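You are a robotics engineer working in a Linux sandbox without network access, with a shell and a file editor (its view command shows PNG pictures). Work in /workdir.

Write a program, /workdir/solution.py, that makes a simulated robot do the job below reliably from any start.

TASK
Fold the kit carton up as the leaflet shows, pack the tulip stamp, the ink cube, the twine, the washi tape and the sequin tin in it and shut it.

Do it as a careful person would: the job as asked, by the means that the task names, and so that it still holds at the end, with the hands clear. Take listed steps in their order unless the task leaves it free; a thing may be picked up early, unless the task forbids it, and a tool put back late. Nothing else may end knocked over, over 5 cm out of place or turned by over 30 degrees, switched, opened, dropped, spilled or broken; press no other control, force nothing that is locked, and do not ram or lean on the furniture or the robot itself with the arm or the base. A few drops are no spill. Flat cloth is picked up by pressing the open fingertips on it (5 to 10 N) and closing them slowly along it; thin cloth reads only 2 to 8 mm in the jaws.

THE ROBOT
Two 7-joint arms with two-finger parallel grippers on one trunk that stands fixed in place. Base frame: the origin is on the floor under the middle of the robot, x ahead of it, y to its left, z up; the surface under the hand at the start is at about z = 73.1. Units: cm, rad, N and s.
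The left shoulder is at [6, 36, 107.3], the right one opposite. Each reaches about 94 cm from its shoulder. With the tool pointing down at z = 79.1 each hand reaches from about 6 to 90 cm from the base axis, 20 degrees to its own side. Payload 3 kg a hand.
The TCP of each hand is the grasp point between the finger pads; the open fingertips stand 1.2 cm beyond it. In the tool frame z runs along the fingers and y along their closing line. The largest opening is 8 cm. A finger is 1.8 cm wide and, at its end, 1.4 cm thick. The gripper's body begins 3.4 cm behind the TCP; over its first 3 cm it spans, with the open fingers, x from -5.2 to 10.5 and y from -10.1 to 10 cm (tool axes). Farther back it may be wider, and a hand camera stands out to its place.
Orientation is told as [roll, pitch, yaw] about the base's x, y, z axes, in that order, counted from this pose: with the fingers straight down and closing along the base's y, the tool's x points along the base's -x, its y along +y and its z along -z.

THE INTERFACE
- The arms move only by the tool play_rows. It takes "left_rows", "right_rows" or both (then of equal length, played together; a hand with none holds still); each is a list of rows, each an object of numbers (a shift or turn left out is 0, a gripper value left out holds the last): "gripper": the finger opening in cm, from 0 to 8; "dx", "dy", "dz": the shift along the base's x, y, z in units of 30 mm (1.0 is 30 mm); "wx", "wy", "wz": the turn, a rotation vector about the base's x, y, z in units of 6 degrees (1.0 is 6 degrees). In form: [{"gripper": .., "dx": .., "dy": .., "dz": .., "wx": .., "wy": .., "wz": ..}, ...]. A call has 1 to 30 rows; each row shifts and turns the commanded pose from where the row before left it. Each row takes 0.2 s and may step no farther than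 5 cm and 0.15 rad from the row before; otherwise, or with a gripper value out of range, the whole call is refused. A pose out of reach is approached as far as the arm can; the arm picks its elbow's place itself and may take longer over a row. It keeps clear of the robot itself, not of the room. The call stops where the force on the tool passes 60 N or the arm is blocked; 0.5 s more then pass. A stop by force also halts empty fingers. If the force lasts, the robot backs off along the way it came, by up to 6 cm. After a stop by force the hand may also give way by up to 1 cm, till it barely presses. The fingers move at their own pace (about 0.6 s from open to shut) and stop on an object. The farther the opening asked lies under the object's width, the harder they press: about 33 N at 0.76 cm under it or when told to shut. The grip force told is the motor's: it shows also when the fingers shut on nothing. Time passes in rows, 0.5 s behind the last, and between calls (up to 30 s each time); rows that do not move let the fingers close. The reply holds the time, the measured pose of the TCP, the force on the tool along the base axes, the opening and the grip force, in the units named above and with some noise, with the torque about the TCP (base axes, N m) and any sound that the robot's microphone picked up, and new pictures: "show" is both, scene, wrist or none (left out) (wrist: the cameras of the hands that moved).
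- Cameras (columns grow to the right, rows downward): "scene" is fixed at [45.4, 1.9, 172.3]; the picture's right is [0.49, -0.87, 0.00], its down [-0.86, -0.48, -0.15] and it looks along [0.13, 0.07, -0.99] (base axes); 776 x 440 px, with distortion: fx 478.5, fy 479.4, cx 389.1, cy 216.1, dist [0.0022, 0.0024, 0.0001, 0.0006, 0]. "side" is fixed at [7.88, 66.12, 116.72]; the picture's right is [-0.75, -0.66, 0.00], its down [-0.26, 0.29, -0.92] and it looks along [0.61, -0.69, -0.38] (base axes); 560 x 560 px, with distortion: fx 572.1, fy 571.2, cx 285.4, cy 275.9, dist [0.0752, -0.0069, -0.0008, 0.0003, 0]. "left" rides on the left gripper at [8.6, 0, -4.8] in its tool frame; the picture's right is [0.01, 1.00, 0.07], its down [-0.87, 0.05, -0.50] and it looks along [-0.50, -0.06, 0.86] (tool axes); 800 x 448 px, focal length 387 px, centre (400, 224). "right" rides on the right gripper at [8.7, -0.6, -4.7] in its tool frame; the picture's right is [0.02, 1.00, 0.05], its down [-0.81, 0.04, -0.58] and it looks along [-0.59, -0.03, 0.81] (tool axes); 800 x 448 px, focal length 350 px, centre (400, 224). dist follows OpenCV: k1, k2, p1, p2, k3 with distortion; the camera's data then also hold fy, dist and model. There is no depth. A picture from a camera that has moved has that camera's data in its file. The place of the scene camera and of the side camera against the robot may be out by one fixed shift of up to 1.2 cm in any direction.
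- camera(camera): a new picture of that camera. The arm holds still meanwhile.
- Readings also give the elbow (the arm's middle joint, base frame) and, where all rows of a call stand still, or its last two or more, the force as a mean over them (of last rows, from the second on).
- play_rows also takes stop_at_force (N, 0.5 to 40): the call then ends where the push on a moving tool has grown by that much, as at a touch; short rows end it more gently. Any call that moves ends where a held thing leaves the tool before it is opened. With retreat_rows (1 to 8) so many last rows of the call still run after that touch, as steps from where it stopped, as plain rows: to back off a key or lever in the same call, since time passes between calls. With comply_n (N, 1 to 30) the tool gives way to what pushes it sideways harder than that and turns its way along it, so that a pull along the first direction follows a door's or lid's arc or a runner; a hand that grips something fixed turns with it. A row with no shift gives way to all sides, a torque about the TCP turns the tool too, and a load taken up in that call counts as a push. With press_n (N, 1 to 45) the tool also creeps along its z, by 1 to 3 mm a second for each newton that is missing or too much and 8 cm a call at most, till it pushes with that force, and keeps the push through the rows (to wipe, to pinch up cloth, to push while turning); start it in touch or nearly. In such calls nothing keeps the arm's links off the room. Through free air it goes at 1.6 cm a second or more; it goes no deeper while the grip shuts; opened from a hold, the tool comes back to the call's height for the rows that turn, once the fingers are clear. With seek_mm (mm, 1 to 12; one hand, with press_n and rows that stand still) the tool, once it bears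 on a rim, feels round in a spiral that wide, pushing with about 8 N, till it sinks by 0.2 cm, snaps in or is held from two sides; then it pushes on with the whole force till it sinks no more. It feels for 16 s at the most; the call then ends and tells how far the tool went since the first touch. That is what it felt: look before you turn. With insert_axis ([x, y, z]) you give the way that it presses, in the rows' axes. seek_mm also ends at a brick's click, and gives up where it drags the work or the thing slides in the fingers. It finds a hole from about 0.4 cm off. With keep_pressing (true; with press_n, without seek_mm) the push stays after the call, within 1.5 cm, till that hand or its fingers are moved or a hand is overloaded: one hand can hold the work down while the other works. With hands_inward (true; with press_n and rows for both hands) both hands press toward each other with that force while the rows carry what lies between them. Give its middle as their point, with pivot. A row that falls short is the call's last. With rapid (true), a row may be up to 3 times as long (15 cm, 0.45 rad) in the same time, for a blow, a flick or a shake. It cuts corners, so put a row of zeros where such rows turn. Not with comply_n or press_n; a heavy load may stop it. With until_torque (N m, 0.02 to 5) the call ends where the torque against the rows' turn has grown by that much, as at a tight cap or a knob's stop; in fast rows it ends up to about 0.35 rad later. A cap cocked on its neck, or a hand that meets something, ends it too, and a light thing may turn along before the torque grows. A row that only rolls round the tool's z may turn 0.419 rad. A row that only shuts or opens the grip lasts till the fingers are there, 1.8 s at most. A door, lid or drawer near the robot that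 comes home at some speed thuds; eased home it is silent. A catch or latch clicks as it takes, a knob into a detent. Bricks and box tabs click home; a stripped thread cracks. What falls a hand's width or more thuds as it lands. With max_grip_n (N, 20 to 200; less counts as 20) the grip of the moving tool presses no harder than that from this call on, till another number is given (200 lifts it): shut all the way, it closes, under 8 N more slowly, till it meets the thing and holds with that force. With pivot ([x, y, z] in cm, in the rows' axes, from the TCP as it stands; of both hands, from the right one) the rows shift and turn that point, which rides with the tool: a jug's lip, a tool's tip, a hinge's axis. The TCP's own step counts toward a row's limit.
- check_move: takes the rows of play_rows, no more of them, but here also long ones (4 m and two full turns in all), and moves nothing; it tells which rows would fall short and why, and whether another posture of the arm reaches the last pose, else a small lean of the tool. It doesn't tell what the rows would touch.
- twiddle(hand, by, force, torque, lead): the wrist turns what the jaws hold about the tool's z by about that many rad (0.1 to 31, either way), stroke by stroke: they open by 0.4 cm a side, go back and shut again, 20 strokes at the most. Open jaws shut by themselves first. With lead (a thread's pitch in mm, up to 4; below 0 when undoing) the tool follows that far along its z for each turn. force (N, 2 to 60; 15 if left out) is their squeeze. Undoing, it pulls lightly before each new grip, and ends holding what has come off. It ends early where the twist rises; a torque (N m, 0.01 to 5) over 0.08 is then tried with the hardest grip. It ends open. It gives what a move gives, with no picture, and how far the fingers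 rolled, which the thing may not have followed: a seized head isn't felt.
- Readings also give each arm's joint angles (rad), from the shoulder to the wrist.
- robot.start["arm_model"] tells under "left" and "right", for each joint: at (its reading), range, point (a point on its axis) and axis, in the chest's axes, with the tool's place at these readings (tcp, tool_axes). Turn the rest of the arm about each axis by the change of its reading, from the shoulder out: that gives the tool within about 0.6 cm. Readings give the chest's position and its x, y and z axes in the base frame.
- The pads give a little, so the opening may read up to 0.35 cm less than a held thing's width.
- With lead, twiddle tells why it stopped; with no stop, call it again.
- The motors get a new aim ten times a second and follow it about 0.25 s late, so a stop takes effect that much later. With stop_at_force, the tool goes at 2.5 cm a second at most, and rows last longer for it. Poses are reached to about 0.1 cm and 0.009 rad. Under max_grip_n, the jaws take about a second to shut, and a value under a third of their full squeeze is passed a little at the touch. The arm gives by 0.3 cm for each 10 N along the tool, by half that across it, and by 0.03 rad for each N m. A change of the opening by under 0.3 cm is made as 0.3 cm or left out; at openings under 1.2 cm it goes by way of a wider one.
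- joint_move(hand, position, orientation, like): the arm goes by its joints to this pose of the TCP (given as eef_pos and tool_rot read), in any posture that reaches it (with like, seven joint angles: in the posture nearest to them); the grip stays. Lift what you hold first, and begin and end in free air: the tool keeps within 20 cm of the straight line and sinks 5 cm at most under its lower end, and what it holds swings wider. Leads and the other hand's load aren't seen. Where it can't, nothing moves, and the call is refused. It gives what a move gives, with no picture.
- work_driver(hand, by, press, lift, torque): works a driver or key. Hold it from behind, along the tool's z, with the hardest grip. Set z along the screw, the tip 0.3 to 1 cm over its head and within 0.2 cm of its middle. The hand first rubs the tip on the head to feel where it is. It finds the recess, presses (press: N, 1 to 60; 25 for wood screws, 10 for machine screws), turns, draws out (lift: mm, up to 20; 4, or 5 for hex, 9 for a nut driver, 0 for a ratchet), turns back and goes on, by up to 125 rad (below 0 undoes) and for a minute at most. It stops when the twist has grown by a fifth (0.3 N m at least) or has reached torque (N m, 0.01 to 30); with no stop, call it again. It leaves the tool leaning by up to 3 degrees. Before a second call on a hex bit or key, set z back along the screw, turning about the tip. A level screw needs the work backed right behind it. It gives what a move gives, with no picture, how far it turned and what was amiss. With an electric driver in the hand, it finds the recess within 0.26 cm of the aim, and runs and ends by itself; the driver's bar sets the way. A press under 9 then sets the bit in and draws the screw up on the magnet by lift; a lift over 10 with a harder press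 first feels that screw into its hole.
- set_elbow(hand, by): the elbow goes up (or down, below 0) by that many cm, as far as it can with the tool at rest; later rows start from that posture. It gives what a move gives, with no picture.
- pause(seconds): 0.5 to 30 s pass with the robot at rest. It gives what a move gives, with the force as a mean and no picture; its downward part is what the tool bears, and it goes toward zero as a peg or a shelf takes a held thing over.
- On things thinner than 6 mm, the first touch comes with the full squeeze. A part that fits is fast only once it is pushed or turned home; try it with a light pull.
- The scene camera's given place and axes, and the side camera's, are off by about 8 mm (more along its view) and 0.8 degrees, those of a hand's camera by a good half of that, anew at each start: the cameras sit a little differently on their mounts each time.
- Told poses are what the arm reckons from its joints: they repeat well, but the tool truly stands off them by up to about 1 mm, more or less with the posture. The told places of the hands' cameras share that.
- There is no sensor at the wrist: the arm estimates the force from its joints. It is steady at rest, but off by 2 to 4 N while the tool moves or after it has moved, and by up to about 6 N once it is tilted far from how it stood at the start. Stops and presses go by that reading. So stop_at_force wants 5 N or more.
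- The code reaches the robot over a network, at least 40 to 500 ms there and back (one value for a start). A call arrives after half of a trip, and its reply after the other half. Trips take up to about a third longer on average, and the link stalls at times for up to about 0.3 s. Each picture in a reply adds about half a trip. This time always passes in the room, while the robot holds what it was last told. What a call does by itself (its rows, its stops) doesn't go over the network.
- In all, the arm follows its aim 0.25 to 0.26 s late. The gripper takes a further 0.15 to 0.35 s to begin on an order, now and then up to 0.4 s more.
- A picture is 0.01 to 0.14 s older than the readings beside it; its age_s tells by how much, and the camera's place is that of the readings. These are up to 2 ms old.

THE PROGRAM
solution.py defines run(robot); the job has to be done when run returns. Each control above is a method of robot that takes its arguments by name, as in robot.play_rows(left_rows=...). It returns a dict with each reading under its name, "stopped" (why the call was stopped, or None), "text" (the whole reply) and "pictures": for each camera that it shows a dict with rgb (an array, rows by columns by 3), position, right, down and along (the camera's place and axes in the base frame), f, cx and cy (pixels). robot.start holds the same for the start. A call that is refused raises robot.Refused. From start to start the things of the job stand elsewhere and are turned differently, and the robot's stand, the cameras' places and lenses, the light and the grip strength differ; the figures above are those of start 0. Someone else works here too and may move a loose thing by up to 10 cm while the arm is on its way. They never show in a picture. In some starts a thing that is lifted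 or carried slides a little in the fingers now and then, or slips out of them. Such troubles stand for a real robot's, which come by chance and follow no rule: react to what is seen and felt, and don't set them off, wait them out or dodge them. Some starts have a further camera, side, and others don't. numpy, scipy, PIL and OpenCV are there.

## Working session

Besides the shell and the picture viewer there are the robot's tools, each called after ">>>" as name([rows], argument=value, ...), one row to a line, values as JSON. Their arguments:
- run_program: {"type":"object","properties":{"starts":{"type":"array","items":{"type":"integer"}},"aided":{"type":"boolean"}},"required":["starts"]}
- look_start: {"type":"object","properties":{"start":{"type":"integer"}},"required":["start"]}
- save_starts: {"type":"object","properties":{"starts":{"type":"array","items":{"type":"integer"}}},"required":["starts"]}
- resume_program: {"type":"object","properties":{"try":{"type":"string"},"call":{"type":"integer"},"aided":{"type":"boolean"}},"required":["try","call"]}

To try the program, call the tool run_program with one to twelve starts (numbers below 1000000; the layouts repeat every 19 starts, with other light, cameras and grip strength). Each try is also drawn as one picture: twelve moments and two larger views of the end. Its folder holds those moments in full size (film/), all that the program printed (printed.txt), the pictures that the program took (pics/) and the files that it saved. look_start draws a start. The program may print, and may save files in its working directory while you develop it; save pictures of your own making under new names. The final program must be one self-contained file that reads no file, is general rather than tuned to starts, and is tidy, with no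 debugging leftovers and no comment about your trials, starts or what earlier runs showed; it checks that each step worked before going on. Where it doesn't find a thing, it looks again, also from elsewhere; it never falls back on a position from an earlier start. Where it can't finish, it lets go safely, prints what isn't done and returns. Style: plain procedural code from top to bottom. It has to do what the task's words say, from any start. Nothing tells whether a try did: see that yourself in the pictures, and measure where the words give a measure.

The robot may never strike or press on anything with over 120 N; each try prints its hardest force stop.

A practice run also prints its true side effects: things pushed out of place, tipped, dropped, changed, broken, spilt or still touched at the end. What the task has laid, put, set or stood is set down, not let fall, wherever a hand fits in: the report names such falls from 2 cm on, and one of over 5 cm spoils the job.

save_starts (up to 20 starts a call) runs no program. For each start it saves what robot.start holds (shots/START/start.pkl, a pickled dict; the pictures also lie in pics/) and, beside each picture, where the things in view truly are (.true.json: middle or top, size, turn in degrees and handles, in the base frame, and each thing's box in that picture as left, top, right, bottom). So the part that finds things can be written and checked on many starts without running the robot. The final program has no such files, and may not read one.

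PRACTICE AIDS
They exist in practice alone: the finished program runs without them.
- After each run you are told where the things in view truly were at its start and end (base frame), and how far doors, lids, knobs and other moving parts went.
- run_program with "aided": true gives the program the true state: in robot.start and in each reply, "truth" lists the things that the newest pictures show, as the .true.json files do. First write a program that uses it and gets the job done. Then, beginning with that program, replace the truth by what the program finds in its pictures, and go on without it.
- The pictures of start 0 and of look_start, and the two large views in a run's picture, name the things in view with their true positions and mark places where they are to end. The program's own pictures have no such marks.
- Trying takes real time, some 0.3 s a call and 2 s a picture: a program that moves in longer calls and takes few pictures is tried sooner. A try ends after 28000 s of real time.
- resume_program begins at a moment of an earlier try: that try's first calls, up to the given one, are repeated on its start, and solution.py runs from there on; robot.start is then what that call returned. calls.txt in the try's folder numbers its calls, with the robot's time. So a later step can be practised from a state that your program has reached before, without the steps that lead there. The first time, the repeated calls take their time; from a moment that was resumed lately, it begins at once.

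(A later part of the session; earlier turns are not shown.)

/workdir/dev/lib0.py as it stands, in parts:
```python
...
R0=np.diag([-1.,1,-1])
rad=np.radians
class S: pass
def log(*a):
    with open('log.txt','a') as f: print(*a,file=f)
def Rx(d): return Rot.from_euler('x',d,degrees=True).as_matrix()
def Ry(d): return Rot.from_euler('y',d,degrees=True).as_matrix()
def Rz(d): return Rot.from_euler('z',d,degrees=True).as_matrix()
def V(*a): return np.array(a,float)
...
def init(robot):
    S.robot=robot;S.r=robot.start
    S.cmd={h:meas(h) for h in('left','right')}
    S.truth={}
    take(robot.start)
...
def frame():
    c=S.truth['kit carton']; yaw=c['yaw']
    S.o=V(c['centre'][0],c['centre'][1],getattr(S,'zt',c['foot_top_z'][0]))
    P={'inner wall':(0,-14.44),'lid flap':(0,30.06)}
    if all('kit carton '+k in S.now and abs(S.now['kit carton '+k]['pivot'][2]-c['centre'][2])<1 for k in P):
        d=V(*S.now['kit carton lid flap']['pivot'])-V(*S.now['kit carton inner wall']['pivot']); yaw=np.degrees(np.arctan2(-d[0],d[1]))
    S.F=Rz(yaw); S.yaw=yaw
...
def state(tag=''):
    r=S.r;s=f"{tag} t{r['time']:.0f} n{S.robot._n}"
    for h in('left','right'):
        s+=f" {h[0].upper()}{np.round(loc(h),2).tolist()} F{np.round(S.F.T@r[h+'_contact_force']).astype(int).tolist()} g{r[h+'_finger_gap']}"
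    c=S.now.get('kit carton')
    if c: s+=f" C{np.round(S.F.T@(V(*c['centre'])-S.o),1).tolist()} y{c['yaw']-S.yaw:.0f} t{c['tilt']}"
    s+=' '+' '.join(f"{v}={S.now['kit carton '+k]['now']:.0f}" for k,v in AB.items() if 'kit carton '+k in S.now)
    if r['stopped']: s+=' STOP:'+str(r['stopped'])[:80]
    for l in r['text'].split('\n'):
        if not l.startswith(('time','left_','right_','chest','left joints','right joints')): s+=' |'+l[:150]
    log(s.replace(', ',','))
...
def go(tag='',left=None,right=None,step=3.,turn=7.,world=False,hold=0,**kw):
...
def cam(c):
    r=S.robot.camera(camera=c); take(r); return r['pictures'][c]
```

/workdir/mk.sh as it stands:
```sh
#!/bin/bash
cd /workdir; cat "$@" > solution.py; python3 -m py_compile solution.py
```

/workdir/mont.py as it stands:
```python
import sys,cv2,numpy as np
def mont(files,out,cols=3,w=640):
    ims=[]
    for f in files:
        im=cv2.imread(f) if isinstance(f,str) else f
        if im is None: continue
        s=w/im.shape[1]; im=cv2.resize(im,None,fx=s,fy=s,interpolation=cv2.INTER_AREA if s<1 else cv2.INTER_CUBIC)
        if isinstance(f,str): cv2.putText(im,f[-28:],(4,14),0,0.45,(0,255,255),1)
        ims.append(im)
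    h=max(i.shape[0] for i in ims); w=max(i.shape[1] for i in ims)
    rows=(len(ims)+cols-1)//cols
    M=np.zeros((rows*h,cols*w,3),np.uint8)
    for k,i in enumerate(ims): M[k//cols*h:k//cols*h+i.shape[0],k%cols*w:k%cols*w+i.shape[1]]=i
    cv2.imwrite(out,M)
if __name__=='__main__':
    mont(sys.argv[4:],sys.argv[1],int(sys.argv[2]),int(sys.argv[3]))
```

```bash
cd /workdir; cat > last.sh <<'E'
#!/bin/bash
cd /workdir; D=$(ls -d runs/* | tail -1); echo $D; cut -c1-${1:-230} $D/log.txt; tail -5 $D/printed.txt
F=$(ls $D/pics/*.png | grep -v /000_); [ -n "$F" ] && python3 mont.py v/a.jpg ${2:-3} ${3:-560} $F
true
E
chmod +x last.sh; ./last.sh
```

```text
runs/004_start13
start t0 n1 L[-2.66,17.73,30.14] F[0,0,0] g8.0 R[-4.29,-24.87,32.88] F[0,0,0] g8.0 C[0.0,0.0,0.1] y-0 t0 Lbe=0 Rbe=0 wt=-0 iw=0 bw=-0 lid=0 Lw=0 Rw=0 fl=0
a t2 n2 L[4.96,3.9,11.98] F[-1,1,0] g0.0 R[-16.0,-14.94,11.94] F[0,0,-1] g0.0 C[0.0,0.0,0.1] y-0 t0 Ls=-0 Rs=-0 Lfe=-0 Rfe=-0 Rbe=0 fw=-0 wt=-0 iw=0 bw=-0
press t4 n3 L[5.14,3.87,1.47] F[0,1,10] g0.0 R[-16.04,-14.97,11.97] F[1,0,0] g0.0 C[0.2,0.0,0.1] y-0 t0 Ls=0 Rs=0 Lfe=0 Rfe=0 Lbe=0 Rbe=0 fw=0 wt=-0 bw=0
b t6 n4 L[5.11,3.88,1.47] F[0,2,11] g0.0 R[-14.92,-5.05,1.25] F[1,-2,1] g0.0 C[0.2,0.0,0.1] y-0 t0 Ls=0 Rs=0 Lfe=0 Rfe=0 Lbe=0 Rbe=0 fw=0 wt=-0 bw=0
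push-0.2 t7 n5 L[5.11,3.88,1.47] F[-1,1,10] g0.0 R[-14.42,-5.05,1.28] F[-1,0,-1] g0.0 C[0.2,0.0,0.1] y-0 t0 Ls=0 Rs=0 Lfe=0 Rfe=0 Lbe=0 Rbe=0 fw=0 wt=-0 bw=0
push0 t8 n6 L[5.11,3.88,1.47] F[-1,1,10] g0.0 R[-14.21,-5.05,1.29] F[-1,-1,-1] g0.0 C[0.2,0.0,0.1] y-0 t0 Ls=0 Rs=0 Lfe=0 Rfe=0 Lbe=0 Rbe=0 fw=0 wt=-0 bw=0
push0.1 t9 n7 L[5.12,3.89,1.47] F[0,1,10] g0.0 R[-14.1,-5.05,1.33] F[-2,-2,0] g0.0 C[0.2,0.0,0.1] y-0 t0 Ls=0 Rs=0 Lfe=0 Rfe=0 Lbe=0 Rbe=0 fw=0 wt=-0 bw=0
push0.2 t10 n8 L[5.12,3.89,1.47] F[0,1,10] g0.0 R[-13.96,-5.05,1.31] F[-2,0,0] g0.0 C[0.2,0.0,0.1] y-0 t0 Ls=-0 Rs=0 Lfe=0 Rfe=0 Lbe=0 Rbe=0 fw=0 wt=-0 bw=0
push0.3 t11 n9 L[5.13,3.89,1.47] F[0,1,10] g0.0 R[-13.96,-5.05,1.3] F[-1,0,0] g0.0 C[0.2,0.0,0.1] y-0 t0 Ls=-0 Rs=0 Lfe=0 Rfe=0 Lbe=0 Rbe=0 fw=0 wt=-0 bw=0
lift3 t12 n10 L[5.17,3.9,1.47] F[1,2,10] g0.0 R[-13.89,-5.09,1.47] F[-2,-1,0] g0.0 C[0.2,0.0,0.1] y1 t0 Ls=0 Rs=0 Lfe=0 Rfe=0 Lbe=0 Rbe=0 fw=0 wt=-0 bw=0
lift6 t13 n11 L[5.17,3.89,1.47] F[1,2,10] g0.0 R[-13.89,-5.05,1.67] F[0,-1,-2] g0.0 C[0.2,0.0,0.1] y1 t0 Ls=0 Rs=0 Lfe=0 Rfe=0 Lbe=0 Rbe=0 fw=0 wt=-0 bw=0
lift10 t14 n12 L[5.16,3.89,1.47] F[0,2,11] g0.0 R[-13.9,-5.04,2.0] F[-1,1,-3] g0.0 C[0.2,0.0,0.1] y-0 t0 Ls=0 Rs=0 Lfe=0 Rfe=0 Lbe=0 Rbe=0 fw=0 wt=-0 bw=0
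lift20 t15 n13 L[5.16,3.89,1.47] F[1,2,10] g0.0 R[-13.89,-5.05,2.0] F[-1,0,-3] g0.0 C[0.2,0.0,0.1] y-0 t0 Ls=0 Rs=0 Lfe=0 Rfe=0 Lbe=0 Rbe=0 fw=0 wt=-0 bw=0
lift30 t16 n14 L[5.16,3.89,1.47] F[1,2,10] g0.0 R[-13.89,-5.05,2.0] F[-1,1,-3] g0.0 C[0.2,0.0,0.1] y-0 t0 Ls=0 Rs=0 Lfe=0 Rfe=0 Lbe=0 Rbe=0 fw=0 wt=-0 bw=0
lift45 t17 n15 L[5.16,3.89,1.47] F[1,2,10] g0.0 R[-13.89,-5.05,2.0] F[-1,0,-2] g0.0 C[0.2,0.0,0.1] y-0 t0 Ls=0 Rs=0 Lfe=0 Rfe=0 Lbe=0 Rbe=0 fw=0 wt=-0 bw=0
back t20 n18 L[5.16,3.89,1.47] F[1,2,10] g0.0 R[-17.68,-5.08,1.84] F[0,-1,0] g0.0 C[0.2,0.0,0.1] y-0 t0 Ls=0 Rs=0 Lfe=0 Rfe=0 Lbe=0 Rbe=0 fw=0 wt=-0 bw=0
wait t24 n19 L[5.16,3.89,1.47] F[1,2,10] g0.0 R[-17.68,-5.08,1.84] F[0,-1,0] g0.0 C[0.2,0.0,0.1] y-0 t0 Ls=0 Rs=0 Lfe=0 Rfe=0 Lbe=0 Rbe=0 fw=0 wt=-0 bw=0
```

View /workdir/v/a.jpg

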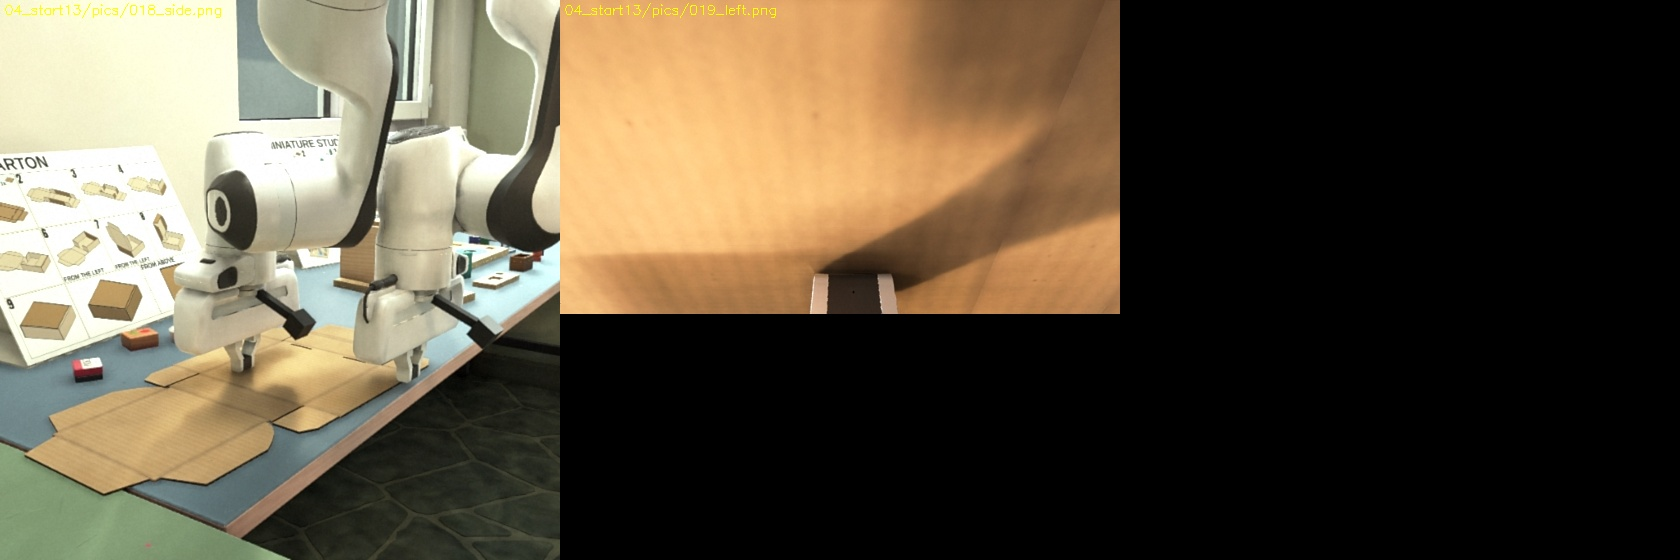

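```bash
cd /workdir; python3 mont.py v/b.jpg 1 700 $(ls runs/004*/film/* | tail -3 | head -1); tail -8 runs/004*/calls.txt
```

```text
11 13.8 s play_rows
12 14.9 s play_rows
13 16.1 s play_rows
14 17.4 s play_rows
15 17.5 s camera
16 17.6 s camera
17 19.8 s play_rows
18 24.5 s play_rows
```

View /workdir/v/b.jpg

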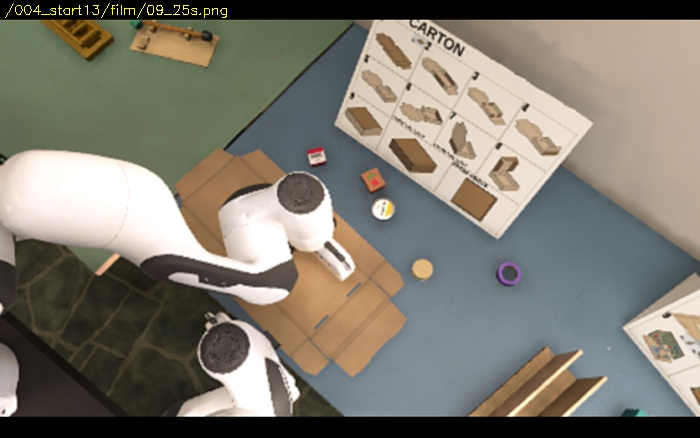

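```bash
cd /workdir; python3 - <<'E'
s=open('dev/lib0.py').read()
s=s.replace("""if not l.startswith(('time','left_','right_','chest','left joints','right joints')): s+=' |'+l[:150]""",
"""k=l.split(':')[0].replace('left','').replace('right','')
        if k not in('time','_eef_pos','_tool_rot','_contact_force','_moment','_finger_gap','_grasp_force','_joint angles','_elbow','chest position','chest axes') and 'joints allow' not in k and 'mean' not in k: s+=' |'+l[:170]""")
s+='''
def tool(yaw,pitch=0,roll=0):
    """yaw: direction of the side opposite the camera; pitch>0 leans the body to that side (camera up)"""
    return Rz(yaw)@Ry(pitch)@Rx(roll)@R0
'''
open('dev/lib0.py','w').write(s)
E
cat > dev/e2.py <<'E'
def run(robot):
    init(robot);frame();state('start')
    RL=tool(90,35)
    go('a',left=[((0,18,12),RL,0)],right=[((-16,-15,12),R0,0)])
    go('press',left=[((0,11,2.5),RL),((0,11,1.4),RL)],hold=2)
    e=-13.27
    for name,R,off,g in(('narrow',R0,0.9,0),('outer',tool(-90),1.4,0)):
        go('b',right=[((e-2.6,-5,6),R,g),((e-2.6,-5,1.25),R)],hold=1)
        for d in (0,0.2,0.4):
            go(f'push{d}',right=[((e-off+d,-5,1.25),R)],hold=1,step=.5)
        for a in (3,6,10,20,30,45):
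            go(f'lift{a}',right=[((-8.17-5.1*np.cos(rad(a))-off+0.4,-5,1.25+5.1*np.sin(rad(a))*.8),R)],step=.3)
        cam('side')
        go('back',right=[((e-3,-5,4),R)],step=.5);go('wait',right=[((e-3,-5,4),R)],hold=20)
E
./mk.sh dev/lib0.py dev/e2.py
```

```text
(no output)
```

>>> run_program(starts=[13], aided=true)

```text
start 13: the program ran to its end; ended at 44 s after 28 calls; force stops 1, the hardest at 70 N; side effects: kit box back is still touched; picture: runs/005_start13/film.png
truly, at the start (base frame, cm): kit carton middle [57.2, -1.3, 73.4], turned -9.0 degrees; tulip stamp middle [81.4, 0.3, 74.3], turned 153.0 degrees; kit carton inside top [57.3, -1.1, 73.6], turned -9.0 degrees; ink cube middle [78.8, 13.1, 74.2], turned -39.0 degrees; twine middle [71.6, -18.4, 74.3], turned -81.0 degrees; washi tape middle [80.9, -32.5, 74.1], turned 16.0 degrees; sequin tin middle [77.4, -5.0, 74.2], turned -159.0 degrees; kit carton lid middle [60.6, 20.4, 73.4], turned to 0.0 degrees (shut 90.0, open 0.0); kit carton back wall middle [58.9, 9.8, 73.4], turned to -0.0 degrees (shut 90.0, open 0.0); kit carton left lid wing middle [51.0, 22.2, 73.4], turned to 0.0 degrees (shut 90.0, open 0.0); kit carton left back ear middle [48.4, 11.4, 73.4], turned to 0.0 degrees (shut 90.0, open 0.0); kit carton right lid wing middle [70.2, 19.3, 73.4], turned to 0.0 degrees (shut 90.0, open 0.0); kit carton lid flap middle [62.1, 30.5, 73.4], turned to 0.0 degrees (shut 90.0, open 0.0); kit carton right back ear middle [69.5, 8.2, 73.4], turned to 0.0 degrees (shut 90.0, open 0.0); kit carton inner wall middle [54.7, -18.0, 73.4], turned to 0.0 degrees (shut 90.0, open 0.0); kit carton wall top middle [55.1, -15.2, 73.4], turned to -0.0 degrees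 (shut 90.0, open 0.0)
truly, at the end (base frame, cm): kit carton middle [57.8, -1.2, 73.4], turned -8.0 degrees; tulip stamp middle [81.4, 0.3, 74.3], turned 153.0 degrees; kit carton inside top [57.8, -1.0, 73.6], turned -8.0 degrees; ink cube middle [78.8, 13.1, 74.2], turned -39.0 degrees; twine middle [71.6, -18.4, 74.3], turned -81.0 degrees; washi tape middle [80.9, -32.5, 74.1], turned 16.0 degrees; sequin tin middle [77.4, -5.0, 74.2], turned -159.0 degrees; kit carton back wall middle [59.3, 9.9, 73.4], turned to -0.0 degrees (shut 90.0, open 0.0); kit carton left side middle [47.2, 0.2, 73.4], turned to 0.0 degrees (shut 90.0, open 0.0); kit carton left front ear middle [45.7, -11.0, 73.4], turned to 0.0 degrees (shut 90.0, open 0.0); kit carton left back ear middle [48.7, 11.3, 73.4], turned to 0.0 degrees (shut 90.0, open 0.0); kit carton right back ear middle [69.9, 8.5, 73.4], turned to 0.0 degrees (shut 90.0, open 0.0); kit carton lid middle [60.7, 20.5, 73.4], turned to 0.0 degrees (shut 90.0, open 0.0); kit carton left lid wing middle [51.2, 22.1, 73.4], turned to 0.0 degrees (shut 90.0, open 0.0); kit carton right lid wing middle [70.4, 19.6, 73.4], turned to 0.0 degrees (shut 90.0, open 0.0); kit carton right side middle [68.4, -2.6, 73.4], turned to 0.0 degrees (shut 90.0, open 0.0)
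truly, parts that move: kit carton lid turns from 90 (shut) to 0 (open) degrees: 0 at the start, 0 to 0 on the way, 0 at the end; kit carton back wall turns from 90 (shut) to 0 (open) degrees: -0 at the start, -0 to -0 on the way, -0 at the end; kit carton left lid wing turns from 90 (shut) to 0 (open) degrees: 0 at the start, 0 to 0 on the way, 0 at the end; kit carton left back ear turns from 90 (shut) to 0 (open) degrees: 0 at the start, 0 to 0 on the way, 0 at the end; kit carton right lid wing turns from 90 (shut) to 0 (open) degrees: 0 at the start, 0 to 0 on the way, 0 at the end; kit carton lid flap turns from 90 (shut) to 0 (open) degrees: 0 at the start, 0 to 0 on the way, 0 at the end; kit carton right back ear turns from 90 (shut) to 0 (open) degrees: 0 at the start, 0 to 0 on the way, 0 at the end; kit carton inner wall turns from 90 (shut) to 0 (open) degrees: 0 at the start, 0 to 0 on the way, 0 at the end
```

```bash
cd /workdir; ./last.sh 400 | sed -E 's/ [A-Za-z]+=-?0\b//g'
```

```text
runs/005_start13
start t0 n1 L[-2.66,17.73,30.14] F[0,0,0] g8.0 R[-4.29,-24.87,32.88] F[0,0,0] g8.0 C[0.0,0.0,0.1] y-0 t0
a t3 n2 L[0.03,18.02,11.91] F[0,1,-1] g0.0 R[-16.13,-14.92,11.91] F[1,-2,-1] g0.0 C[0.0,0.0,0.1] y-0 t0
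press t5 n3 L[0.19,10.93,1.74] F[1,0,9] g0.0 R[-16.14,-14.95,11.95] F[0,0,-1] g0.0 C[0.2,0.0,0.1] y-0 t0
b t7 n4 L[0.17,10.97,1.74] F[0,0,9] g0.0 R[-15.93,-4.98,1.2] F[1,-1,-1] g0.0 C[0.2,0.1,0.1] y-0 t0
push0 t9 n5 L[0.17,10.97,1.74] F[0,0,9] g0.0 R[-14.24,-4.95,1.22] F[-2,0,0] g0.0 C[0.2,0.1,0.1] y-0 t0
push0.2 t10 n6 L[0.17,10.97,1.74] F[1,0,9] g0.0 R[-14.12,-4.96,1.21] F[-4,-1,3] g0.0 C[0.2,0.1,0.1] y-0 t0
push0.4 t11 n7 L[0.19,10.98,1.73] F[1,0,9] g0.0 R[-13.88,-4.98,1.21] F[-3,-2,-1] g0.0 C[0.2,0.1,0.1] y1 t0
lift3 t11 n8 L[0.22,10.99,1.73] F[0,1,9] g0.0 R[-13.85,-4.94,1.4] F[1,0,-2] g0.0 C[0.3,0.1,0.1] y1 t0
lift6 t12 n9 L[0.22,10.99,1.73] F[0,1,9] g0.0 R[-13.86,-4.96,1.6] F[-1,0,-2] g0.0 C[0.3,0.1,0.1] y1 t0
lift10 t13 n10 L[0.22,10.99,1.73] F[0,1,9] g0.0 R[-13.75,-4.98,1.92] F[-1,-2,-1] g0.0 C[0.3,0.1,0.1] y1 t0
lift20 t14 n11 L[0.22,10.99,1.73] F[0,1,9] g0.0 R[-13.5,-4.95,2.59] F[-1,0,-2] g0.0 C[0.3,0.1,0.1] y1 t0
lift30 t15 n12 L[0.22,10.98,1.73] F[0,1,9] g0.0 R[-13.17,-4.96,3.23] F[0,0,-2] g0.0 C[0.3,0.1,0.1] y1 t0
lift45 t17 n13 L[0.22,10.98,1.73] F[1,1,8] g0.0 R[-12.32,-4.92,4.06] F[-1,-1,-1] g0.0 C[0.3,0.1,0.1] y1 t0
back t19 n15 L[0.22,10.98,1.73] F[0,1,9] g0.0 R[-16.32,-4.86,3.91] F[1,-1,-1] g0.0 C[0.3,0.1,0.1] y1 t0
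wait t24 n16 L[0.22,10.98,1.73] F[0,1,9] g0.0 R[-16.31,-4.88,3.9] F[1,-1,0] g0.0 C[0.3,0.1,0.1] y1 t0
b t27 n17 L[0.2,10.93,1.77] F[-1,1,1] g0.0 R[-16.11,-4.83,1.3] F[1,0,0] g0.99 C[0.3,0.0,0.1] y1 t0 STOP:stopped in row 16 (right hand): the force on the tool passed its limit at 70 N ( |stops so far: 1,the hardest at 70 N |stopped in row 16 (right hand): the force on the tool passed its limit at 70 N (the readings are from after the stop); the comm
push0 t29 n18 L[0.2,10.98,1.76] F[0,1,0] g0.0 R[-14.57,-5.01,1.25] F[-4,1,3] g0.0 C[0.3,0.1,0.1] y1 t0 |stops so far: 1,the hardest at 70 N
push0.2 t30 n19 L[0.2,10.97,1.76] F[0,1,0] g0.0 R[-14.4,-5.08,1.21] F[-4,0,3] g0.0 C[0.3,0.1,0.1] y1 t0 |stops so far: 1,the hardest at 70 N
push0.4 t31 n20 L[0.2,10.97,1.76] F[1,2,0] g0.0 R[-14.18,-5.08,1.23] F[-6,-1,3] g0.06 C[0.5,0.2,0.1] y1 t0 |stops so far: 1,the hardest at 70 N
lift3 t32 n21 L[0.21,10.97,1.76] F[1,2,0] g0.0 R[-14.07,-5.04,1.29] F[-1,0,-1] g0.0 C[0.6,0.2,0.1] y1 t0 |stops so far: 1,the hardest at 70 N
lift6 t32 n22 L[0.21,10.97,1.76] F[1,2,0] g0.0 R[-14.11,-5.02,1.55] F[0,0,-2] g0.0 C[0.6,0.2,0.1] y1 t0 |stops so far: 1,the hardest at 70 N
lift10 t33 n23 L[0.21,10.97,1.76] F[0,2,1] g0.0 R[-14.06,-5.04,1.81] F[-1,-2,-1] g0.0 C[0.6,0.2,0.1] y1 t0 |stops so far: 1,the hardest at 70 N
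lift20 t34 n24 L[0.21,10.97,1.76] F[1,1,0] g0.0 R[-13.79,-5.07,2.53] F[-2,-1,-1] g0.0 C[0.6,0.2,0.1] y1 t0 |stops so far: 1,the hardest at 70 N
lift30 t35 n25 L[0.21,10.97,1.76] F[0,2,1] g0.0 R[-13.45,-5.09,3.12] F[0,-1,0] g0.0 C[0.6,0.2,0.1] y1 t0 |stops so far: 1,the hardest at 70 N
lift45 t37 n26 L[0.21,10.97,1.76] F[0,2,0] g0.0 R[-12.65,-5.03,4.01] F[-1,1,-2] g0.0 C[0.6,0.2,0.1] y1 t0 |stops so far: 1,the hardest at 70 N
back t39 n28 L[0.21,10.97,1.76] F[1,1,0] g0.0 R[-16.09,-5.05,3.83] F[1,-1,-1] g0.0 C[0.6,0.2,0.1] y1 t0 |stops so far: 1,the hardest at 70 N
wait t44 n29 L[0.21,10.97,1.76] F[0,2,1] g0.0 R[-16.07,-5.05,3.83] F[1,-1,-1] g0.0 C[0.6,0.2,0.1] y1 t0 |stops so far: 1,the hardest at 70 N
```

```bash
cd /workdir; python3 - <<'E'
s=open('dev/lib0.py').read()
s=s.replace("'chest position',","'chest position','stops so far',").replace("""if 'kit carton '+k in S.now)
    if r""","""if 'kit carton '+k in S.now and abs(S.now['kit carton '+k]['now'])>.5)
    if r""").replace("and 'mean' not in k","and 'mean' not in k and not k.startswith('stopped')")
s=s.replace("""    for h in('left','right'):
        s+=f" {h[0]""","""    for h in getattr(S,'show',('left','right')):
        s+=f" {h[0]""")
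open('dev/lib0.py','w').write(s)
E
cat > dev/e2.py <<'E'
def run(robot):
    init(robot);frame();state('start')
    RL=tool(90,35)
    R=tool(-90,0,-4)
    go('a',left=[((1,10,12),RL,8)],right=[((-11,-15,12),R,8)])
    go('',left=[((1,5,2.5),RL)],hold=1)
    go('press',left=[((1,5,0.7),RL)],step=.3,hold=2)
    e=-13.27
    S.show=['right']
    tip=V(0,-4,1.2) if (R@V(0,-1,0))[0]<0 else V(0,4,1.2)
    log(R@tip,R@(tip*V(1,-1,1)))
    def at(x,z): return (V(x,-5,z)-R@tip,R)
    go('b',right=[at(e-1,6),at(e-1,1)],hold=1)
    go('b',right=[at(e-1,0.14)],hold=1,step=.2)
    for d in (0,0.3,0.6):
        go(f'push{d}',right=[at(e+d,0.14)],hold=1,step=.3)
    for a in (4,10,20,30,45):
        go(f'lift{a}',right=[at(-8.17-5.1*np.cos(rad(a))+0.6,0.1+5.1*np.sin(rad(a))*.7)],step=.3)
    cam('side');cam('right')
    go('back',right=[at(e-1,3)],step=.5);go('wait',right=[at(e-1,3)],hold=20)
    go('up',right=[at(e-1,12)],left=[((1,10,12),RL,8)],step=1)
    cam('side')
E
./mk.sh dev/lib0.py dev/e2.py; python3 -c "
from solution import *
R=tool(-90,0,-4);print(R@V(0,-4,1.2),R@V(0,4,1.2))"
```

```text
[-4.07396397e+00 -9.04601720e-16 -9.18050965e-01] [ 3.90654843e+00  8.67428003e-16 -1.47610276e+00]
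```

```bash
cd /workdir; sed -i 's/tool(-90,0,-4)/tool(-90,0,4)/' dev/e2.py; ./mk.sh dev/lib0.py dev/e2.py
```

```text
(no output)
```

>>> run_program(starts=[13], aided=true)

```text
start 13: the program ran to its end; ended at 31 s after 19 calls; force stops 0; side effects: none; picture: runs/006_start13/film.png
truly, at the start (base frame, cm): kit carton middle [57.2, -1.3, 73.4], turned -9.0 degrees; tulip stamp middle [81.4, 0.3, 74.3], turned 153.0 degrees; kit carton inside top [57.3, -1.1, 73.6], turned -9.0 degrees; ink cube middle [78.8, 13.1, 74.2], turned -39.0 degrees; twine middle [71.6, -18.4, 74.3], turned -81.0 degrees; washi tape middle [80.9, -32.5, 74.1], turned 16.0 degrees; sequin tin middle [77.4, -5.0, 74.2], turned -159.0 degrees; kit carton lid middle [60.6, 20.4, 73.4], turned to 0.0 degrees (shut 90.0, open 0.0); kit carton back wall middle [58.9, 9.8, 73.4], turned to -0.0 degrees (shut 90.0, open 0.0); kit carton left lid wing middle [51.0, 22.2, 73.4], turned to 0.0 degrees (shut 90.0, open 0.0); kit carton left back ear middle [48.4, 11.4, 73.4], turned to 0.0 degrees (shut 90.0, open 0.0); kit carton right lid wing middle [70.2, 19.3, 73.4], turned to 0.0 degrees (shut 90.0, open 0.0); kit carton lid flap middle [62.1, 30.5, 73.4], turned to 0.0 degrees (shut 90.0, open 0.0); kit carton right back ear middle [69.5, 8.2, 73.4], turned to 0.0 degrees (shut 90.0, open 0.0); kit carton inner wall middle [54.7, -18.0, 73.4], turned to 0.0 degrees (shut 90.0, open 0.0); kit carton wall top middle [55.1, -15.2, 73.4], turned to -0.0 degrees (shut 90.0, open 0.0)
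truly, at the end (base frame, cm): kit carton middle [57.4, -0.9, 73.4], turned -9.0 degrees; tulip stamp middle [81.4, 0.3, 74.3], turned 153.0 degrees; kit carton inside top [57.4, -0.7, 73.6], turned -9.0 degrees; ink cube middle [78.8, 13.1, 74.2], turned -39.0 degrees; twine middle [71.6, -18.4, 74.3], turned -81.0 degrees; washi tape middle [80.9, -32.5, 74.1], turned 16.0 degrees; sequin tin middle [77.4, -5.0, 74.2], turned -159.0 degrees; kit carton back wall middle [59.0, 10.2, 73.4], turned to 0.0 degrees (shut 90.0, open 0.0); kit carton left side middle [46.8, 0.7, 73.5], turned to 1.1 degrees (shut 90.0, open 0.0); kit carton left front ear middle [45.1, -10.4, 73.5], turned to 0.0 degrees (shut 90.0, open 0.0); kit carton right back ear middle [69.6, 8.6, 73.4], turned to 0.0 degrees (shut 90.0, open 0.0); kit carton left back ear middle [48.4, 11.8, 73.5], turned to 0.0 degrees (shut 90.0, open 0.0); kit carton lid middle [60.6, 20.8, 73.4], turned to -0.0 degrees (shut 90.0, open 0.0); kit carton front wall middle [55.7, -12.0, 73.4], turned to 0.0 degrees (shut 90.0, open 0.0); kit carton right side middle [67.9, -2.5, 73.4], turned to 0.0 degrees (shut 90.0, open 0.0); kit carton wall top middle [55.3, -14.8, 73.4], turned to -0.0 degrees (shut 90.0, open 0.0)
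truly, parts that move: kit carton lid turns from 90 (shut) to 0 (open) degrees: 0 at the start, 0 to 0 on the way, -0 at the end; kit carton back wall turns from 90 (shut) to 0 (open) degrees: -0 at the start, -0 to -0 on the way, 0 at the end; kit carton left lid wing turns from 90 (shut) to 0 (open) degrees: 0 at the start, 0 to 0 on the way, 0 at the end; kit carton left back ear turns from 90 (shut) to 0 (open) degrees: 0 at the start, 0 to 0 on the way, 0 at the end; kit carton right lid wing turns from 90 (shut) to 0 (open) degrees: 0 at the start, 0 to 0 on the way, 0 at the end; kit carton lid flap turns from 90 (shut) to 0 (open) degrees: 0 at the start, 0 to 0 on the way, 0 at the end; kit carton right back ear turns from 90 (shut) to 0 (open) degrees: 0 at the start, 0 to 0 on the way, 0 at the end; kit carton inner wall turns from 90 (shut) to 0 (open) degrees: 0 at the start, 0 to 0 on the way, -0 at the end
```

```bash
cd /workdir; ./last.sh 400
```

```text
runs/006_start13
start t0 n1 L[-2.66,17.73,30.14] F[0,0,0] g8.0 R[-4.29,-24.87,32.88] F[0,0,0] g8.0 C[0.0,0.0,0.1] y-0 t0 
a t5 n2 L[0.96,9.98,12.03] F[1,1,0] g8.0 R[-10.97,-14.94,11.95] F[0,-1,-1] g8.0 C[0.0,0.0,0.1] y-0 t0 
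press t8 n4 L[1.11,4.89,1.72] F[-2,0,23] g8.0 R[-11.02,-14.96,12.01] F[-1,-1,-1] g8.0 C[0.2,0.0,0.1] y-0 t0 
[-3.90654843e+00 -8.67428003e-16 -1.47610276e+00] [ 4.07396397e+00  9.04601720e-16 -9.18050965e-01]
b t10 n5 R[-10.36,-4.94,2.54] F[0,0,0] g8.0 C[0.2,0.0,0.1] y-0 t0 
b t12 n6 R[-10.37,-4.98,1.68] F[0,0,1] g8.0 C[0.2,0.0,0.1] y-0 t0 
push0 t14 n7 R[-9.38,-4.98,1.68] F[-3,1,0] g8.0 C[0.2,0.0,0.1] y-0 t0 
push0.3 t15 n8 R[-9.11,-5.01,1.67] F[-2,-1,0] g8.0 C[0.2,0.0,0.1] y-0 t0 
push0.6 t16 n9 R[-8.9,-4.98,1.7] F[-4,-1,-1] g8.0 C[0.4,0.1,0.1] y1 t0 
lift4 t16 n10 R[-8.88,-4.97,1.82] F[-4,0,0] g8.0 C[0.4,0.1,0.1] y1 t0 Ls=1
lift10 t17 n11 R[-8.65,-4.95,2.25] F[-1,0,-2] g8.0 C[0.4,0.1,0.1] y1 t0 Ls=1
lift20 t19 n12 R[-8.43,-4.97,2.82] F[-1,-1,0] g8.0 C[0.4,0.1,0.1] y1 t0 Ls=1
lift30 t20 n13 R[-8.09,-4.99,3.41] F[-1,-1,-2] g8.0 C[0.4,0.1,0.1] y1 t0 Ls=1
lift45 t21 n14 R[-7.26,-5.01,4.2] F[-1,0,-3] g8.0 C[0.4,0.1,0.1] y1 t0 Ls=1
back t23 n17 R[-10.41,-4.95,4.5] F[0,0,0] g8.0 C[0.4,0.1,0.1] y1 t0 Ls=1
wait t28 n18 R[-10.4,-4.95,4.49] F[0,0,0] g8.0 C[0.4,0.1,0.1] y1 t0 Ls=1
up t31 n19 R[-10.39,-4.93,13.46] F[1,0,-1] g8.0 C[0.1,0.4,0.1] y-0 t0 Ls=1
```

```bash
cd /workdir; cat > dev/e2.py <<'E'
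def run(robot):
    init(robot);frame();state('start')
    RL=tool(90,30)
    R=tool(-90,0,2.5)
    go('a',left=[((1,10,12),RL,8)],right=[((-11,-15,12),R,8)])
    go('',left=[((1,4,2.5),RL)],hold=1)
    go('press',left=[((1,4,0.4),RL)],step=.3,hold=2)
    e=-13.27
    tip=V(0,4,1.2)
    def at(x,z): return (V(x,-4,z)-R@tip,R)
    go('',right=[at(e-1,6),at(e-1,1)],hold=1)
    go('b',right=[at(e-1,0.02)],hold=1,step=.2)
    for d in (0.3,0.9,1.5):
        go(f'push{d}',right=[at(e+d,0.02)],hold=1,step=.3)
    cam('right')
    for a in (3,6,10,20,30,45):
        go(f'lift{a}',right=[at(-8.17-5.1*np.cos(rad(a))+1.5,0.02+5.1*np.sin(rad(a))*.7)],step=.3)
    cam('side');cam('right')
    go('back',right=[at(e-1,3)],step=.5);go('wait',right=[at(e-1,3)],hold=20)
    go('up',right=[at(e-1,12)],left=[((1,4,12),RL,8)],step=1)
E
./mk.sh dev/lib0.py dev/e2.py
```

```text
(no output)
```

>>> run_program(starts=[13], aided=true)

```text
start 13: the program ran to its end; ended at 33 s after 20 calls; force stops 0; side effects: none; picture: runs/007_start13/film.png
truly, at the start (base frame, cm): kit carton middle [57.2, -1.3, 73.4], turned -9.0 degrees; tulip stamp middle [81.4, 0.3, 74.3], turned 153.0 degrees; kit carton inside top [57.3, -1.1, 73.6], turned -9.0 degrees; ink cube middle [78.8, 13.1, 74.2], turned -39.0 degrees; twine middle [71.6, -18.4, 74.3], turned -81.0 degrees; washi tape middle [80.9, -32.5, 74.1], turned 16.0 degrees; sequin tin middle [77.4, -5.0, 74.2], turned -159.0 degrees; kit carton lid middle [60.6, 20.4, 73.4], turned to 0.0 degrees (shut 90.0, open 0.0); kit carton back wall middle [58.9, 9.8, 73.4], turned to -0.0 degrees (shut 90.0, open 0.0); kit carton left lid wing middle [51.0, 22.2, 73.4], turned to 0.0 degrees (shut 90.0, open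 0.0); kit carton left back ear middle [48.4, 11.4, 73.4], turned to 0.0 degrees (shut 90.0, open 0.0); kit carton right lid wing middle [70.2, 19.3, 73.4], turned to 0.0 degrees (shut 90.0, open 0.0); kit carton lid flap middle [62.1, 30.5, 73.4], turned to 0.0 degrees (shut 90.0, open 0.0); kit carton right back ear middle [69.5, 8.2, 73.4], turned to 0.0 degrees (shut 90.0, open 0.0); kit carton inner wall middle [54.7, -18.0, 73.4], turned to 0.0 degrees (shut 90.0, open 0.0); kit carton wall top middle [55.1, -15.2, 73.4], turned to -0.0 degrees (shut 90.0, open 0.0)
truly, at the end (base frame, cm): kit carton middle [57.3, -1.2, 73.4], turned -9.0 degrees; tulip stamp middle [81.4, 0.3, 74.3], turned 153.0 degrees; kit carton inside top [57.3, -1.0, 73.6], turned -9.0 degrees; ink cube middle [78.8, 13.1, 74.2], turned -39.0 degrees; twine middle [71.6, -18.4, 74.3], turned -81.0 degrees; washi tape middle [80.9, -32.5, 74.1], turned 16.0 degrees; sequin tin middle [77.4, -5.0, 74.2], turned -159.0 degrees; kit carton back wall middle [58.9, 9.9, 73.4], turned to -0.0 degrees (shut 90.0, open 0.0); kit carton left side middle [46.7, 0.4, 73.4], turned to 0.0 degrees (shut 90.0, open 0.0); kit carton right side middle [67.9, -2.8, 73.4], turned to 0.0 degrees (shut 90.0, open 0.0); kit carton left front ear middle [45.0, -10.7, 73.4], turned to 0.1 degrees (shut 90.0, open 0.0); kit carton right back ear middle [69.5, 8.3, 73.4], turned to 0.0 degrees (shut 90.0, open 0.0); kit carton left back ear middle [48.4, 11.4, 73.4], turned to 0.1 degrees (shut 90.0, open 0.0); kit carton front wall middle [55.6, -12.3, 73.4], turned to 0.0 degrees (shut 90.0, open 0.0); kit carton right front ear middle [66.2, -13.9, 73.4], turned to 0.0 degrees (shut 90.0, open 0.0); kit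 carton wall top middle [55.2, -15.2, 73.4], turned to -0.0 degrees (shut 90.0, open 0.0)
truly, parts that move: kit carton lid turns from 90 (shut) to 0 (open) degrees: 0 at the start, 0 to 0 on the way, 0 at the end; kit carton back wall turns from 90 (shut) to 0 (open) degrees: -0 at the start, -0 to -0 on the way, -0 at the end; kit carton left lid wing turns from 90 (shut) to 0 (open) degrees: 0 at the start, 0 to 0 on the way, 0 at the end; kit carton left back ear turns from 90 (shut) to 0 (open) degrees: 0 at the start, 0 to 0.1 on the way, 0.1 at the end; kit carton right lid wing turns from 90 (shut) to 0 (open) degrees: 0 at the start, 0 to 0 on the way, 0 at the end; kit carton lid flap turns from 90 (shut) to 0 (open) degrees: 0 at the start, 0 to 0 on the way, 0 at the end; kit carton right back ear turns from 90 (shut) to 0 (open) degrees: 0 at the start, 0 to 0 on the way, 0 at the end; kit carton inner wall turns from 90 (shut) to 0 (open) degrees: 0 at the start, 0 to 0 on the way, -0 at the end
```

```bash
cd /workdir; ./last.sh 400
```

```text
runs/007_start13
start t0 n1 L[-2.66,17.73,30.14] F[0,0,0] g8.0 R[-4.29,-24.87,32.88] F[0,0,0] g8.0 C[0.0,0.0,0.1] y-0 t0 
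a t5 n2 L[0.98,9.97,11.96] F[0,1,-1] g8.0 R[-10.93,-14.99,11.97] F[1,-2,-1] g8.0 C[0.0,0.0,0.1] y-0 t0 
press t9 n4 L[1.17,3.89,1.71] F[-3,0,28] g8.0 R[-11.01,-14.99,12.03] F[0,-1,-1] g8.0 C[0.3,-0.1,0.1] y-0 t0 
b t13 n6 L[1.2,3.88,1.71] F[-2,0,28] g8.0 R[-18.34,-3.96,1.21] F[-2,1,4] g8.0 C[0.3,-0.1,0.1] y-0 t0 
push0.3 t14 n7 L[1.45,4.01,1.7] F[4,1,24] g8.0 R[-17.2,-3.9,1.25] F[-8,-1,6] g7.9 C[0.6,0.1,0.1] y1 t0 
push0.9 t16 n8 L[1.5,4.03,1.7] F[5,1,24] g8.0 R[-16.5,-3.96,1.27] F[-8,0,8] g7.9 C[0.7,0.1,0.1] y1 t0 
push1.5 t17 n9 L[1.5,4.07,1.71] F[5,1,24] g8.0 R[-15.94,-3.93,1.27] F[-7,-3,10] g7.9 C[0.7,0.1,0.1] y1 t0 
lift3 t18 n11 L[1.49,4.06,1.71] F[4,2,25] g8.0 R[-15.78,-3.93,1.31] F[-4,-1,3] g7.97 C[0.7,0.1,0.1] y1 t0 
lift6 t18 n12 L[1.47,4.05,1.72] F[3,2,25] g8.0 R[-15.77,-3.95,1.42] F[0,-1,-2] g8.0 C[0.6,0.1,0.1] y1 t0 
lift10 t19 n13 L[1.46,4.04,1.72] F[3,2,26] g8.0 R[-15.75,-4.02,1.64] F[-1,1,-3] g8.0 C[0.6,0.1,0.1] y1 t0 
lift20 t20 n14 L[1.45,4.03,1.72] F[3,2,25] g8.0 R[-15.5,-3.95,2.3] F[-2,-1,-2] g8.0 C[0.6,0.1,0.1] y1 t0 
lift30 t21 n15 L[1.44,4.03,1.72] F[3,2,25] g8.0 R[-15.11,-4.0,2.82] F[-1,0,-2] g8.0 C[0.6,0.1,0.1] y1 t0 
lift45 t23 n16 L[1.44,4.03,1.72] F[3,2,25] g8.0 R[-14.32,-3.93,3.57] F[0,-2,-2] g8.0 C[0.6,0.1,0.1] y1 t0 
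back t25 n19 L[1.43,4.02,1.72] F[2,2,26] g8.0 R[-18.34,-3.95,4.0] F[1,0,0] g8.0 C[0.6,0.1,0.1] y1 t0 
wait t30 n20 L[1.4,4.01,1.72] F[2,2,26] g8.0 R[-18.34,-3.94,4.0] F[1,0,0] g8.0 C[0.6,0.1,0.1] y1 t0 
up t33 n21 L[0.97,3.97,11.99] F[1,0,1] g8.0 R[-18.32,-3.91,13.03] F[-1,-2,-1] g8.0 C[0.1,0.1,0.1] y-0 t0 
```

```bash
cd /workdir; sed -i 's/tip=V(0,4,1.2)/tip=V(0,-4,1.2)/' dev/e2.py; ./mk.sh dev/lib0.py dev/e2.py
```

```text
(no output)
```

>>> run_program(starts=[13], aided=true)

```text
start 13: the program ran to its end; ended at 34 s after 20 calls; force stops 0; side effects: none; picture: runs/008_start13/film.png
truly, at the start (base frame, cm): kit carton middle [57.2, -1.3, 73.4], turned -9.0 degrees; tulip stamp middle [81.4, 0.3, 74.3], turned 153.0 degrees; kit carton inside top [57.3, -1.1, 73.6], turned -9.0 degrees; ink cube middle [78.8, 13.1, 74.2], turned -39.0 degrees; twine middle [71.6, -18.4, 74.3], turned -81.0 degrees; washi tape middle [80.9, -32.5, 74.1], turned 16.0 degrees; sequin tin middle [77.4, -5.0, 74.2], turned -159.0 degrees; kit carton lid middle [60.6, 20.4, 73.4], turned to 0.0 degrees (shut 90.0, open 0.0); kit carton back wall middle [58.9, 9.8, 73.4], turned to -0.0 degrees (shut 90.0, open 0.0); kit carton left lid wing middle [51.0, 22.2, 73.4], turned to 0.0 degrees (shut 90.0, open 0.0); kit carton left back ear middle [48.4, 11.4, 73.4], turned to 0.0 degrees (shut 90.0, open 0.0); kit carton right lid wing middle [70.2, 19.3, 73.4], turned to 0.0 degrees (shut 90.0, open 0.0); kit carton lid flap middle [62.1, 30.5, 73.4], turned to 0.0 degrees (shut 90.0, open 0.0); kit carton right back ear middle [69.5, 8.2, 73.4], turned to 0.0 degrees (shut 90.0, open 0.0); kit carton inner wall middle [54.7, -18.0, 73.4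], turned to 0.0 degrees (shut 90.0, open 0.0); kit carton wall top middle [55.1, -15.2, 73.4], turned to -0.0 degrees (shut 90.0, open 0.0)
truly, at the end (base frame, cm): kit carton middle [57.4, -1.2, 73.4], turned -9.0 degrees; tulip stamp middle [81.4, 0.3, 74.3], turned 153.0 degrees; kit carton inside top [57.4, -1.0, 73.6], turned -9.0 degrees; ink cube middle [78.8, 13.1, 74.2], turned -39.0 degrees; twine middle [71.6, -18.4, 74.3], turned -81.0 degrees; washi tape middle [80.9, -32.5, 74.1], turned 16.0 degrees; sequin tin middle [77.4, -5.0, 74.2], turned -159.0 degrees; kit carton left side middle [46.8, 0.5, 73.4], turned to 0.0 degrees (shut 90.0, open 0.0); kit carton left front ear middle [45.1, -10.7, 73.4], turned to 0.0 degrees (shut 90.0, open 0.0); kit carton back wall middle [59.1, 9.9, 73.4], turned to 0.0 degrees (shut 90.0, open 0.0); kit carton right side middle [68.0, -2.8, 73.4], turned to 0.0 degrees (shut 90.0, open 0.0); kit carton right back ear middle [69.7, 8.3, 73.4], turned to 0.0 degrees (shut 90.0, open 0.0); kit carton front wall middle [55.7, -12.3, 73.4], turned to 0.0 degrees (shut 90.0, open 0.0); kit carton left back ear middle [48.5, 11.5, 73.4], turned to 0.0 degrees (shut 90.0, open 0.0); kit carton wall top middle [55.3, -15.1, 73.4], turned to -0.0 degrees (shut 90.0, open 0.0); kit carton inner wall middle [54.8, -17.9, 73.4], turned to -0.0 degrees (shut 90.0, open 0.0)
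truly, parts that move: kit carton lid turns from 90 (shut) to 0 (open) degrees: 0 at the start, 0 to 0 on the way, 0 at the end; kit carton back wall turns from 90 (shut) to 0 (open) degrees: -0 at the start, -0 to -0 on the way, 0 at the end; kit carton left lid wing turns from 90 (shut) to 0 (open) degrees: 0 at the start, 0 to 0 on the way, 0 at the end; kit carton left back ear turns from 90 (shut) to 0 (open) degrees: 0 at the start, 0 to 0 on the way, 0 at the end; kit carton right lid wing turns from 90 (shut) to 0 (open) degrees: 0 at the start, 0 to 0 on the way, 0 at the end; kit carton lid flap turns from 90 (shut) to 0 (open) degrees: 0 at the start, 0 to 0 on the way, 0 at the end; kit carton right back ear turns from 90 (shut) to 0 (open) degrees: 0 at the start, 0 to 0 on the way, 0 at the end; kit carton inner wall turns from 90 (shut) to 0 (open) degrees: 0 at the start, 0 to 0 on the way, -0 at the end
```

```bash
cd /workdir; ./last.sh 400
```

```text
runs/008_start13
start t0 n1 L[-2.66,17.73,30.14] F[0,0,0] g8.0 R[-4.29,-24.87,32.88] F[0,0,0] g8.0 C[0.0,0.0,0.1] y-0 t0 
a t5 n2 L[0.95,9.94,12.01] F[0,2,0] g8.0 R[-10.97,-15.01,12.02] F[0,0,-1] g8.0 C[0.0,0.0,0.1] y-0 t0 
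press t9 n4 L[1.16,3.88,1.71] F[-3,-2,27] g8.0 R[-11.0,-15.03,12.05] F[-1,-1,0] g8.0 C[0.3,0.0,0.1] y-0 t0 
b t13 n6 L[1.17,3.89,1.71] F[-2,-1,27] g8.0 R[-10.38,-3.99,1.44] F[-1,0,0] g8.0 C[0.3,0.0,0.1] y-0 t0 
push0.3 t14 n7 L[1.38,3.95,1.7] F[3,-1,25] g8.0 R[-9.41,-3.88,1.42] F[-12,-1,4] g8.0 C[0.5,0.1,0.1] y-0 t0 
push0.9 t16 n8 L[1.56,4.06,1.7] F[8,-2,23] g8.0 R[-9.0,-3.79,1.44] F[-19,-2,5] g8.0 C[0.7,0.2,0.1] y-0 t0 
push1.5 t17 n9 L[1.72,4.13,1.71] F[14,-1,22] g8.0 R[-8.67,-3.71,1.44] F[-25,-4,8] g8.0 C[0.9,0.3,0.1] y-0 t0 
lift3 t18 n11 L[1.77,4.14,1.72] F[15,0,22] g8.0 R[-8.55,-3.7,1.5] F[-22,-1,2] g8.0 C[0.9,0.3,0.1] y-0 t0 
lift6 t19 n12 L[1.82,4.15,1.73] F[15,0,22] g8.0 R[-8.46,-3.78,1.55] F[-19,2,-4] g8.0 C[1.0,0.2,0.1] y-0 t0 
lift10 t20 n13 L[1.84,4.17,1.73] F[17,0,21] g8.0 R[-8.44,-3.78,1.68] F[-18,0,-6] g8.0 C[1.0,0.3,0.1] y-0 t0 
lift20 t21 n14 L[1.84,4.17,1.73] F[17,0,21] g8.0 R[-8.43,-3.78,1.68] F[-18,0,-6] g8.0 C[1.0,0.3,0.1] y-0 t0 
lift30 t22 n15 L[1.84,4.17,1.73] F[17,0,21] g8.0 R[-8.43,-3.78,1.69] F[-18,0,-6] g8.0 C[1.0,0.3,0.1] y-0 t0 
lift45 t24 n16 L[1.84,4.17,1.73] F[17,-1,21] g8.0 R[-8.43,-3.79,1.69] F[-18,0,-6] g8.0 C[1.0,0.3,0.1] y-0 t0 
back t26 n19 L[1.41,4.09,1.74] F[2,2,26] g8.0 R[-11.74,-3.95,2.47] F[0,0,-1] g8.0 C[0.6,0.2,0.1] y-0 t0 
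wait t31 n20 L[1.38,4.08,1.74] F[2,2,26] g8.0 R[-11.73,-3.94,2.46] F[0,0,-1] g8.0 C[0.6,0.2,0.1] y-0 t0 
up t34 n21 L[0.95,4.01,11.98] F[0,0,1] g8.0 R[-11.72,-4.01,11.46] F[0,-2,-1] g8.0 C[0.2,0.1,0.1] y-0 t0 
```

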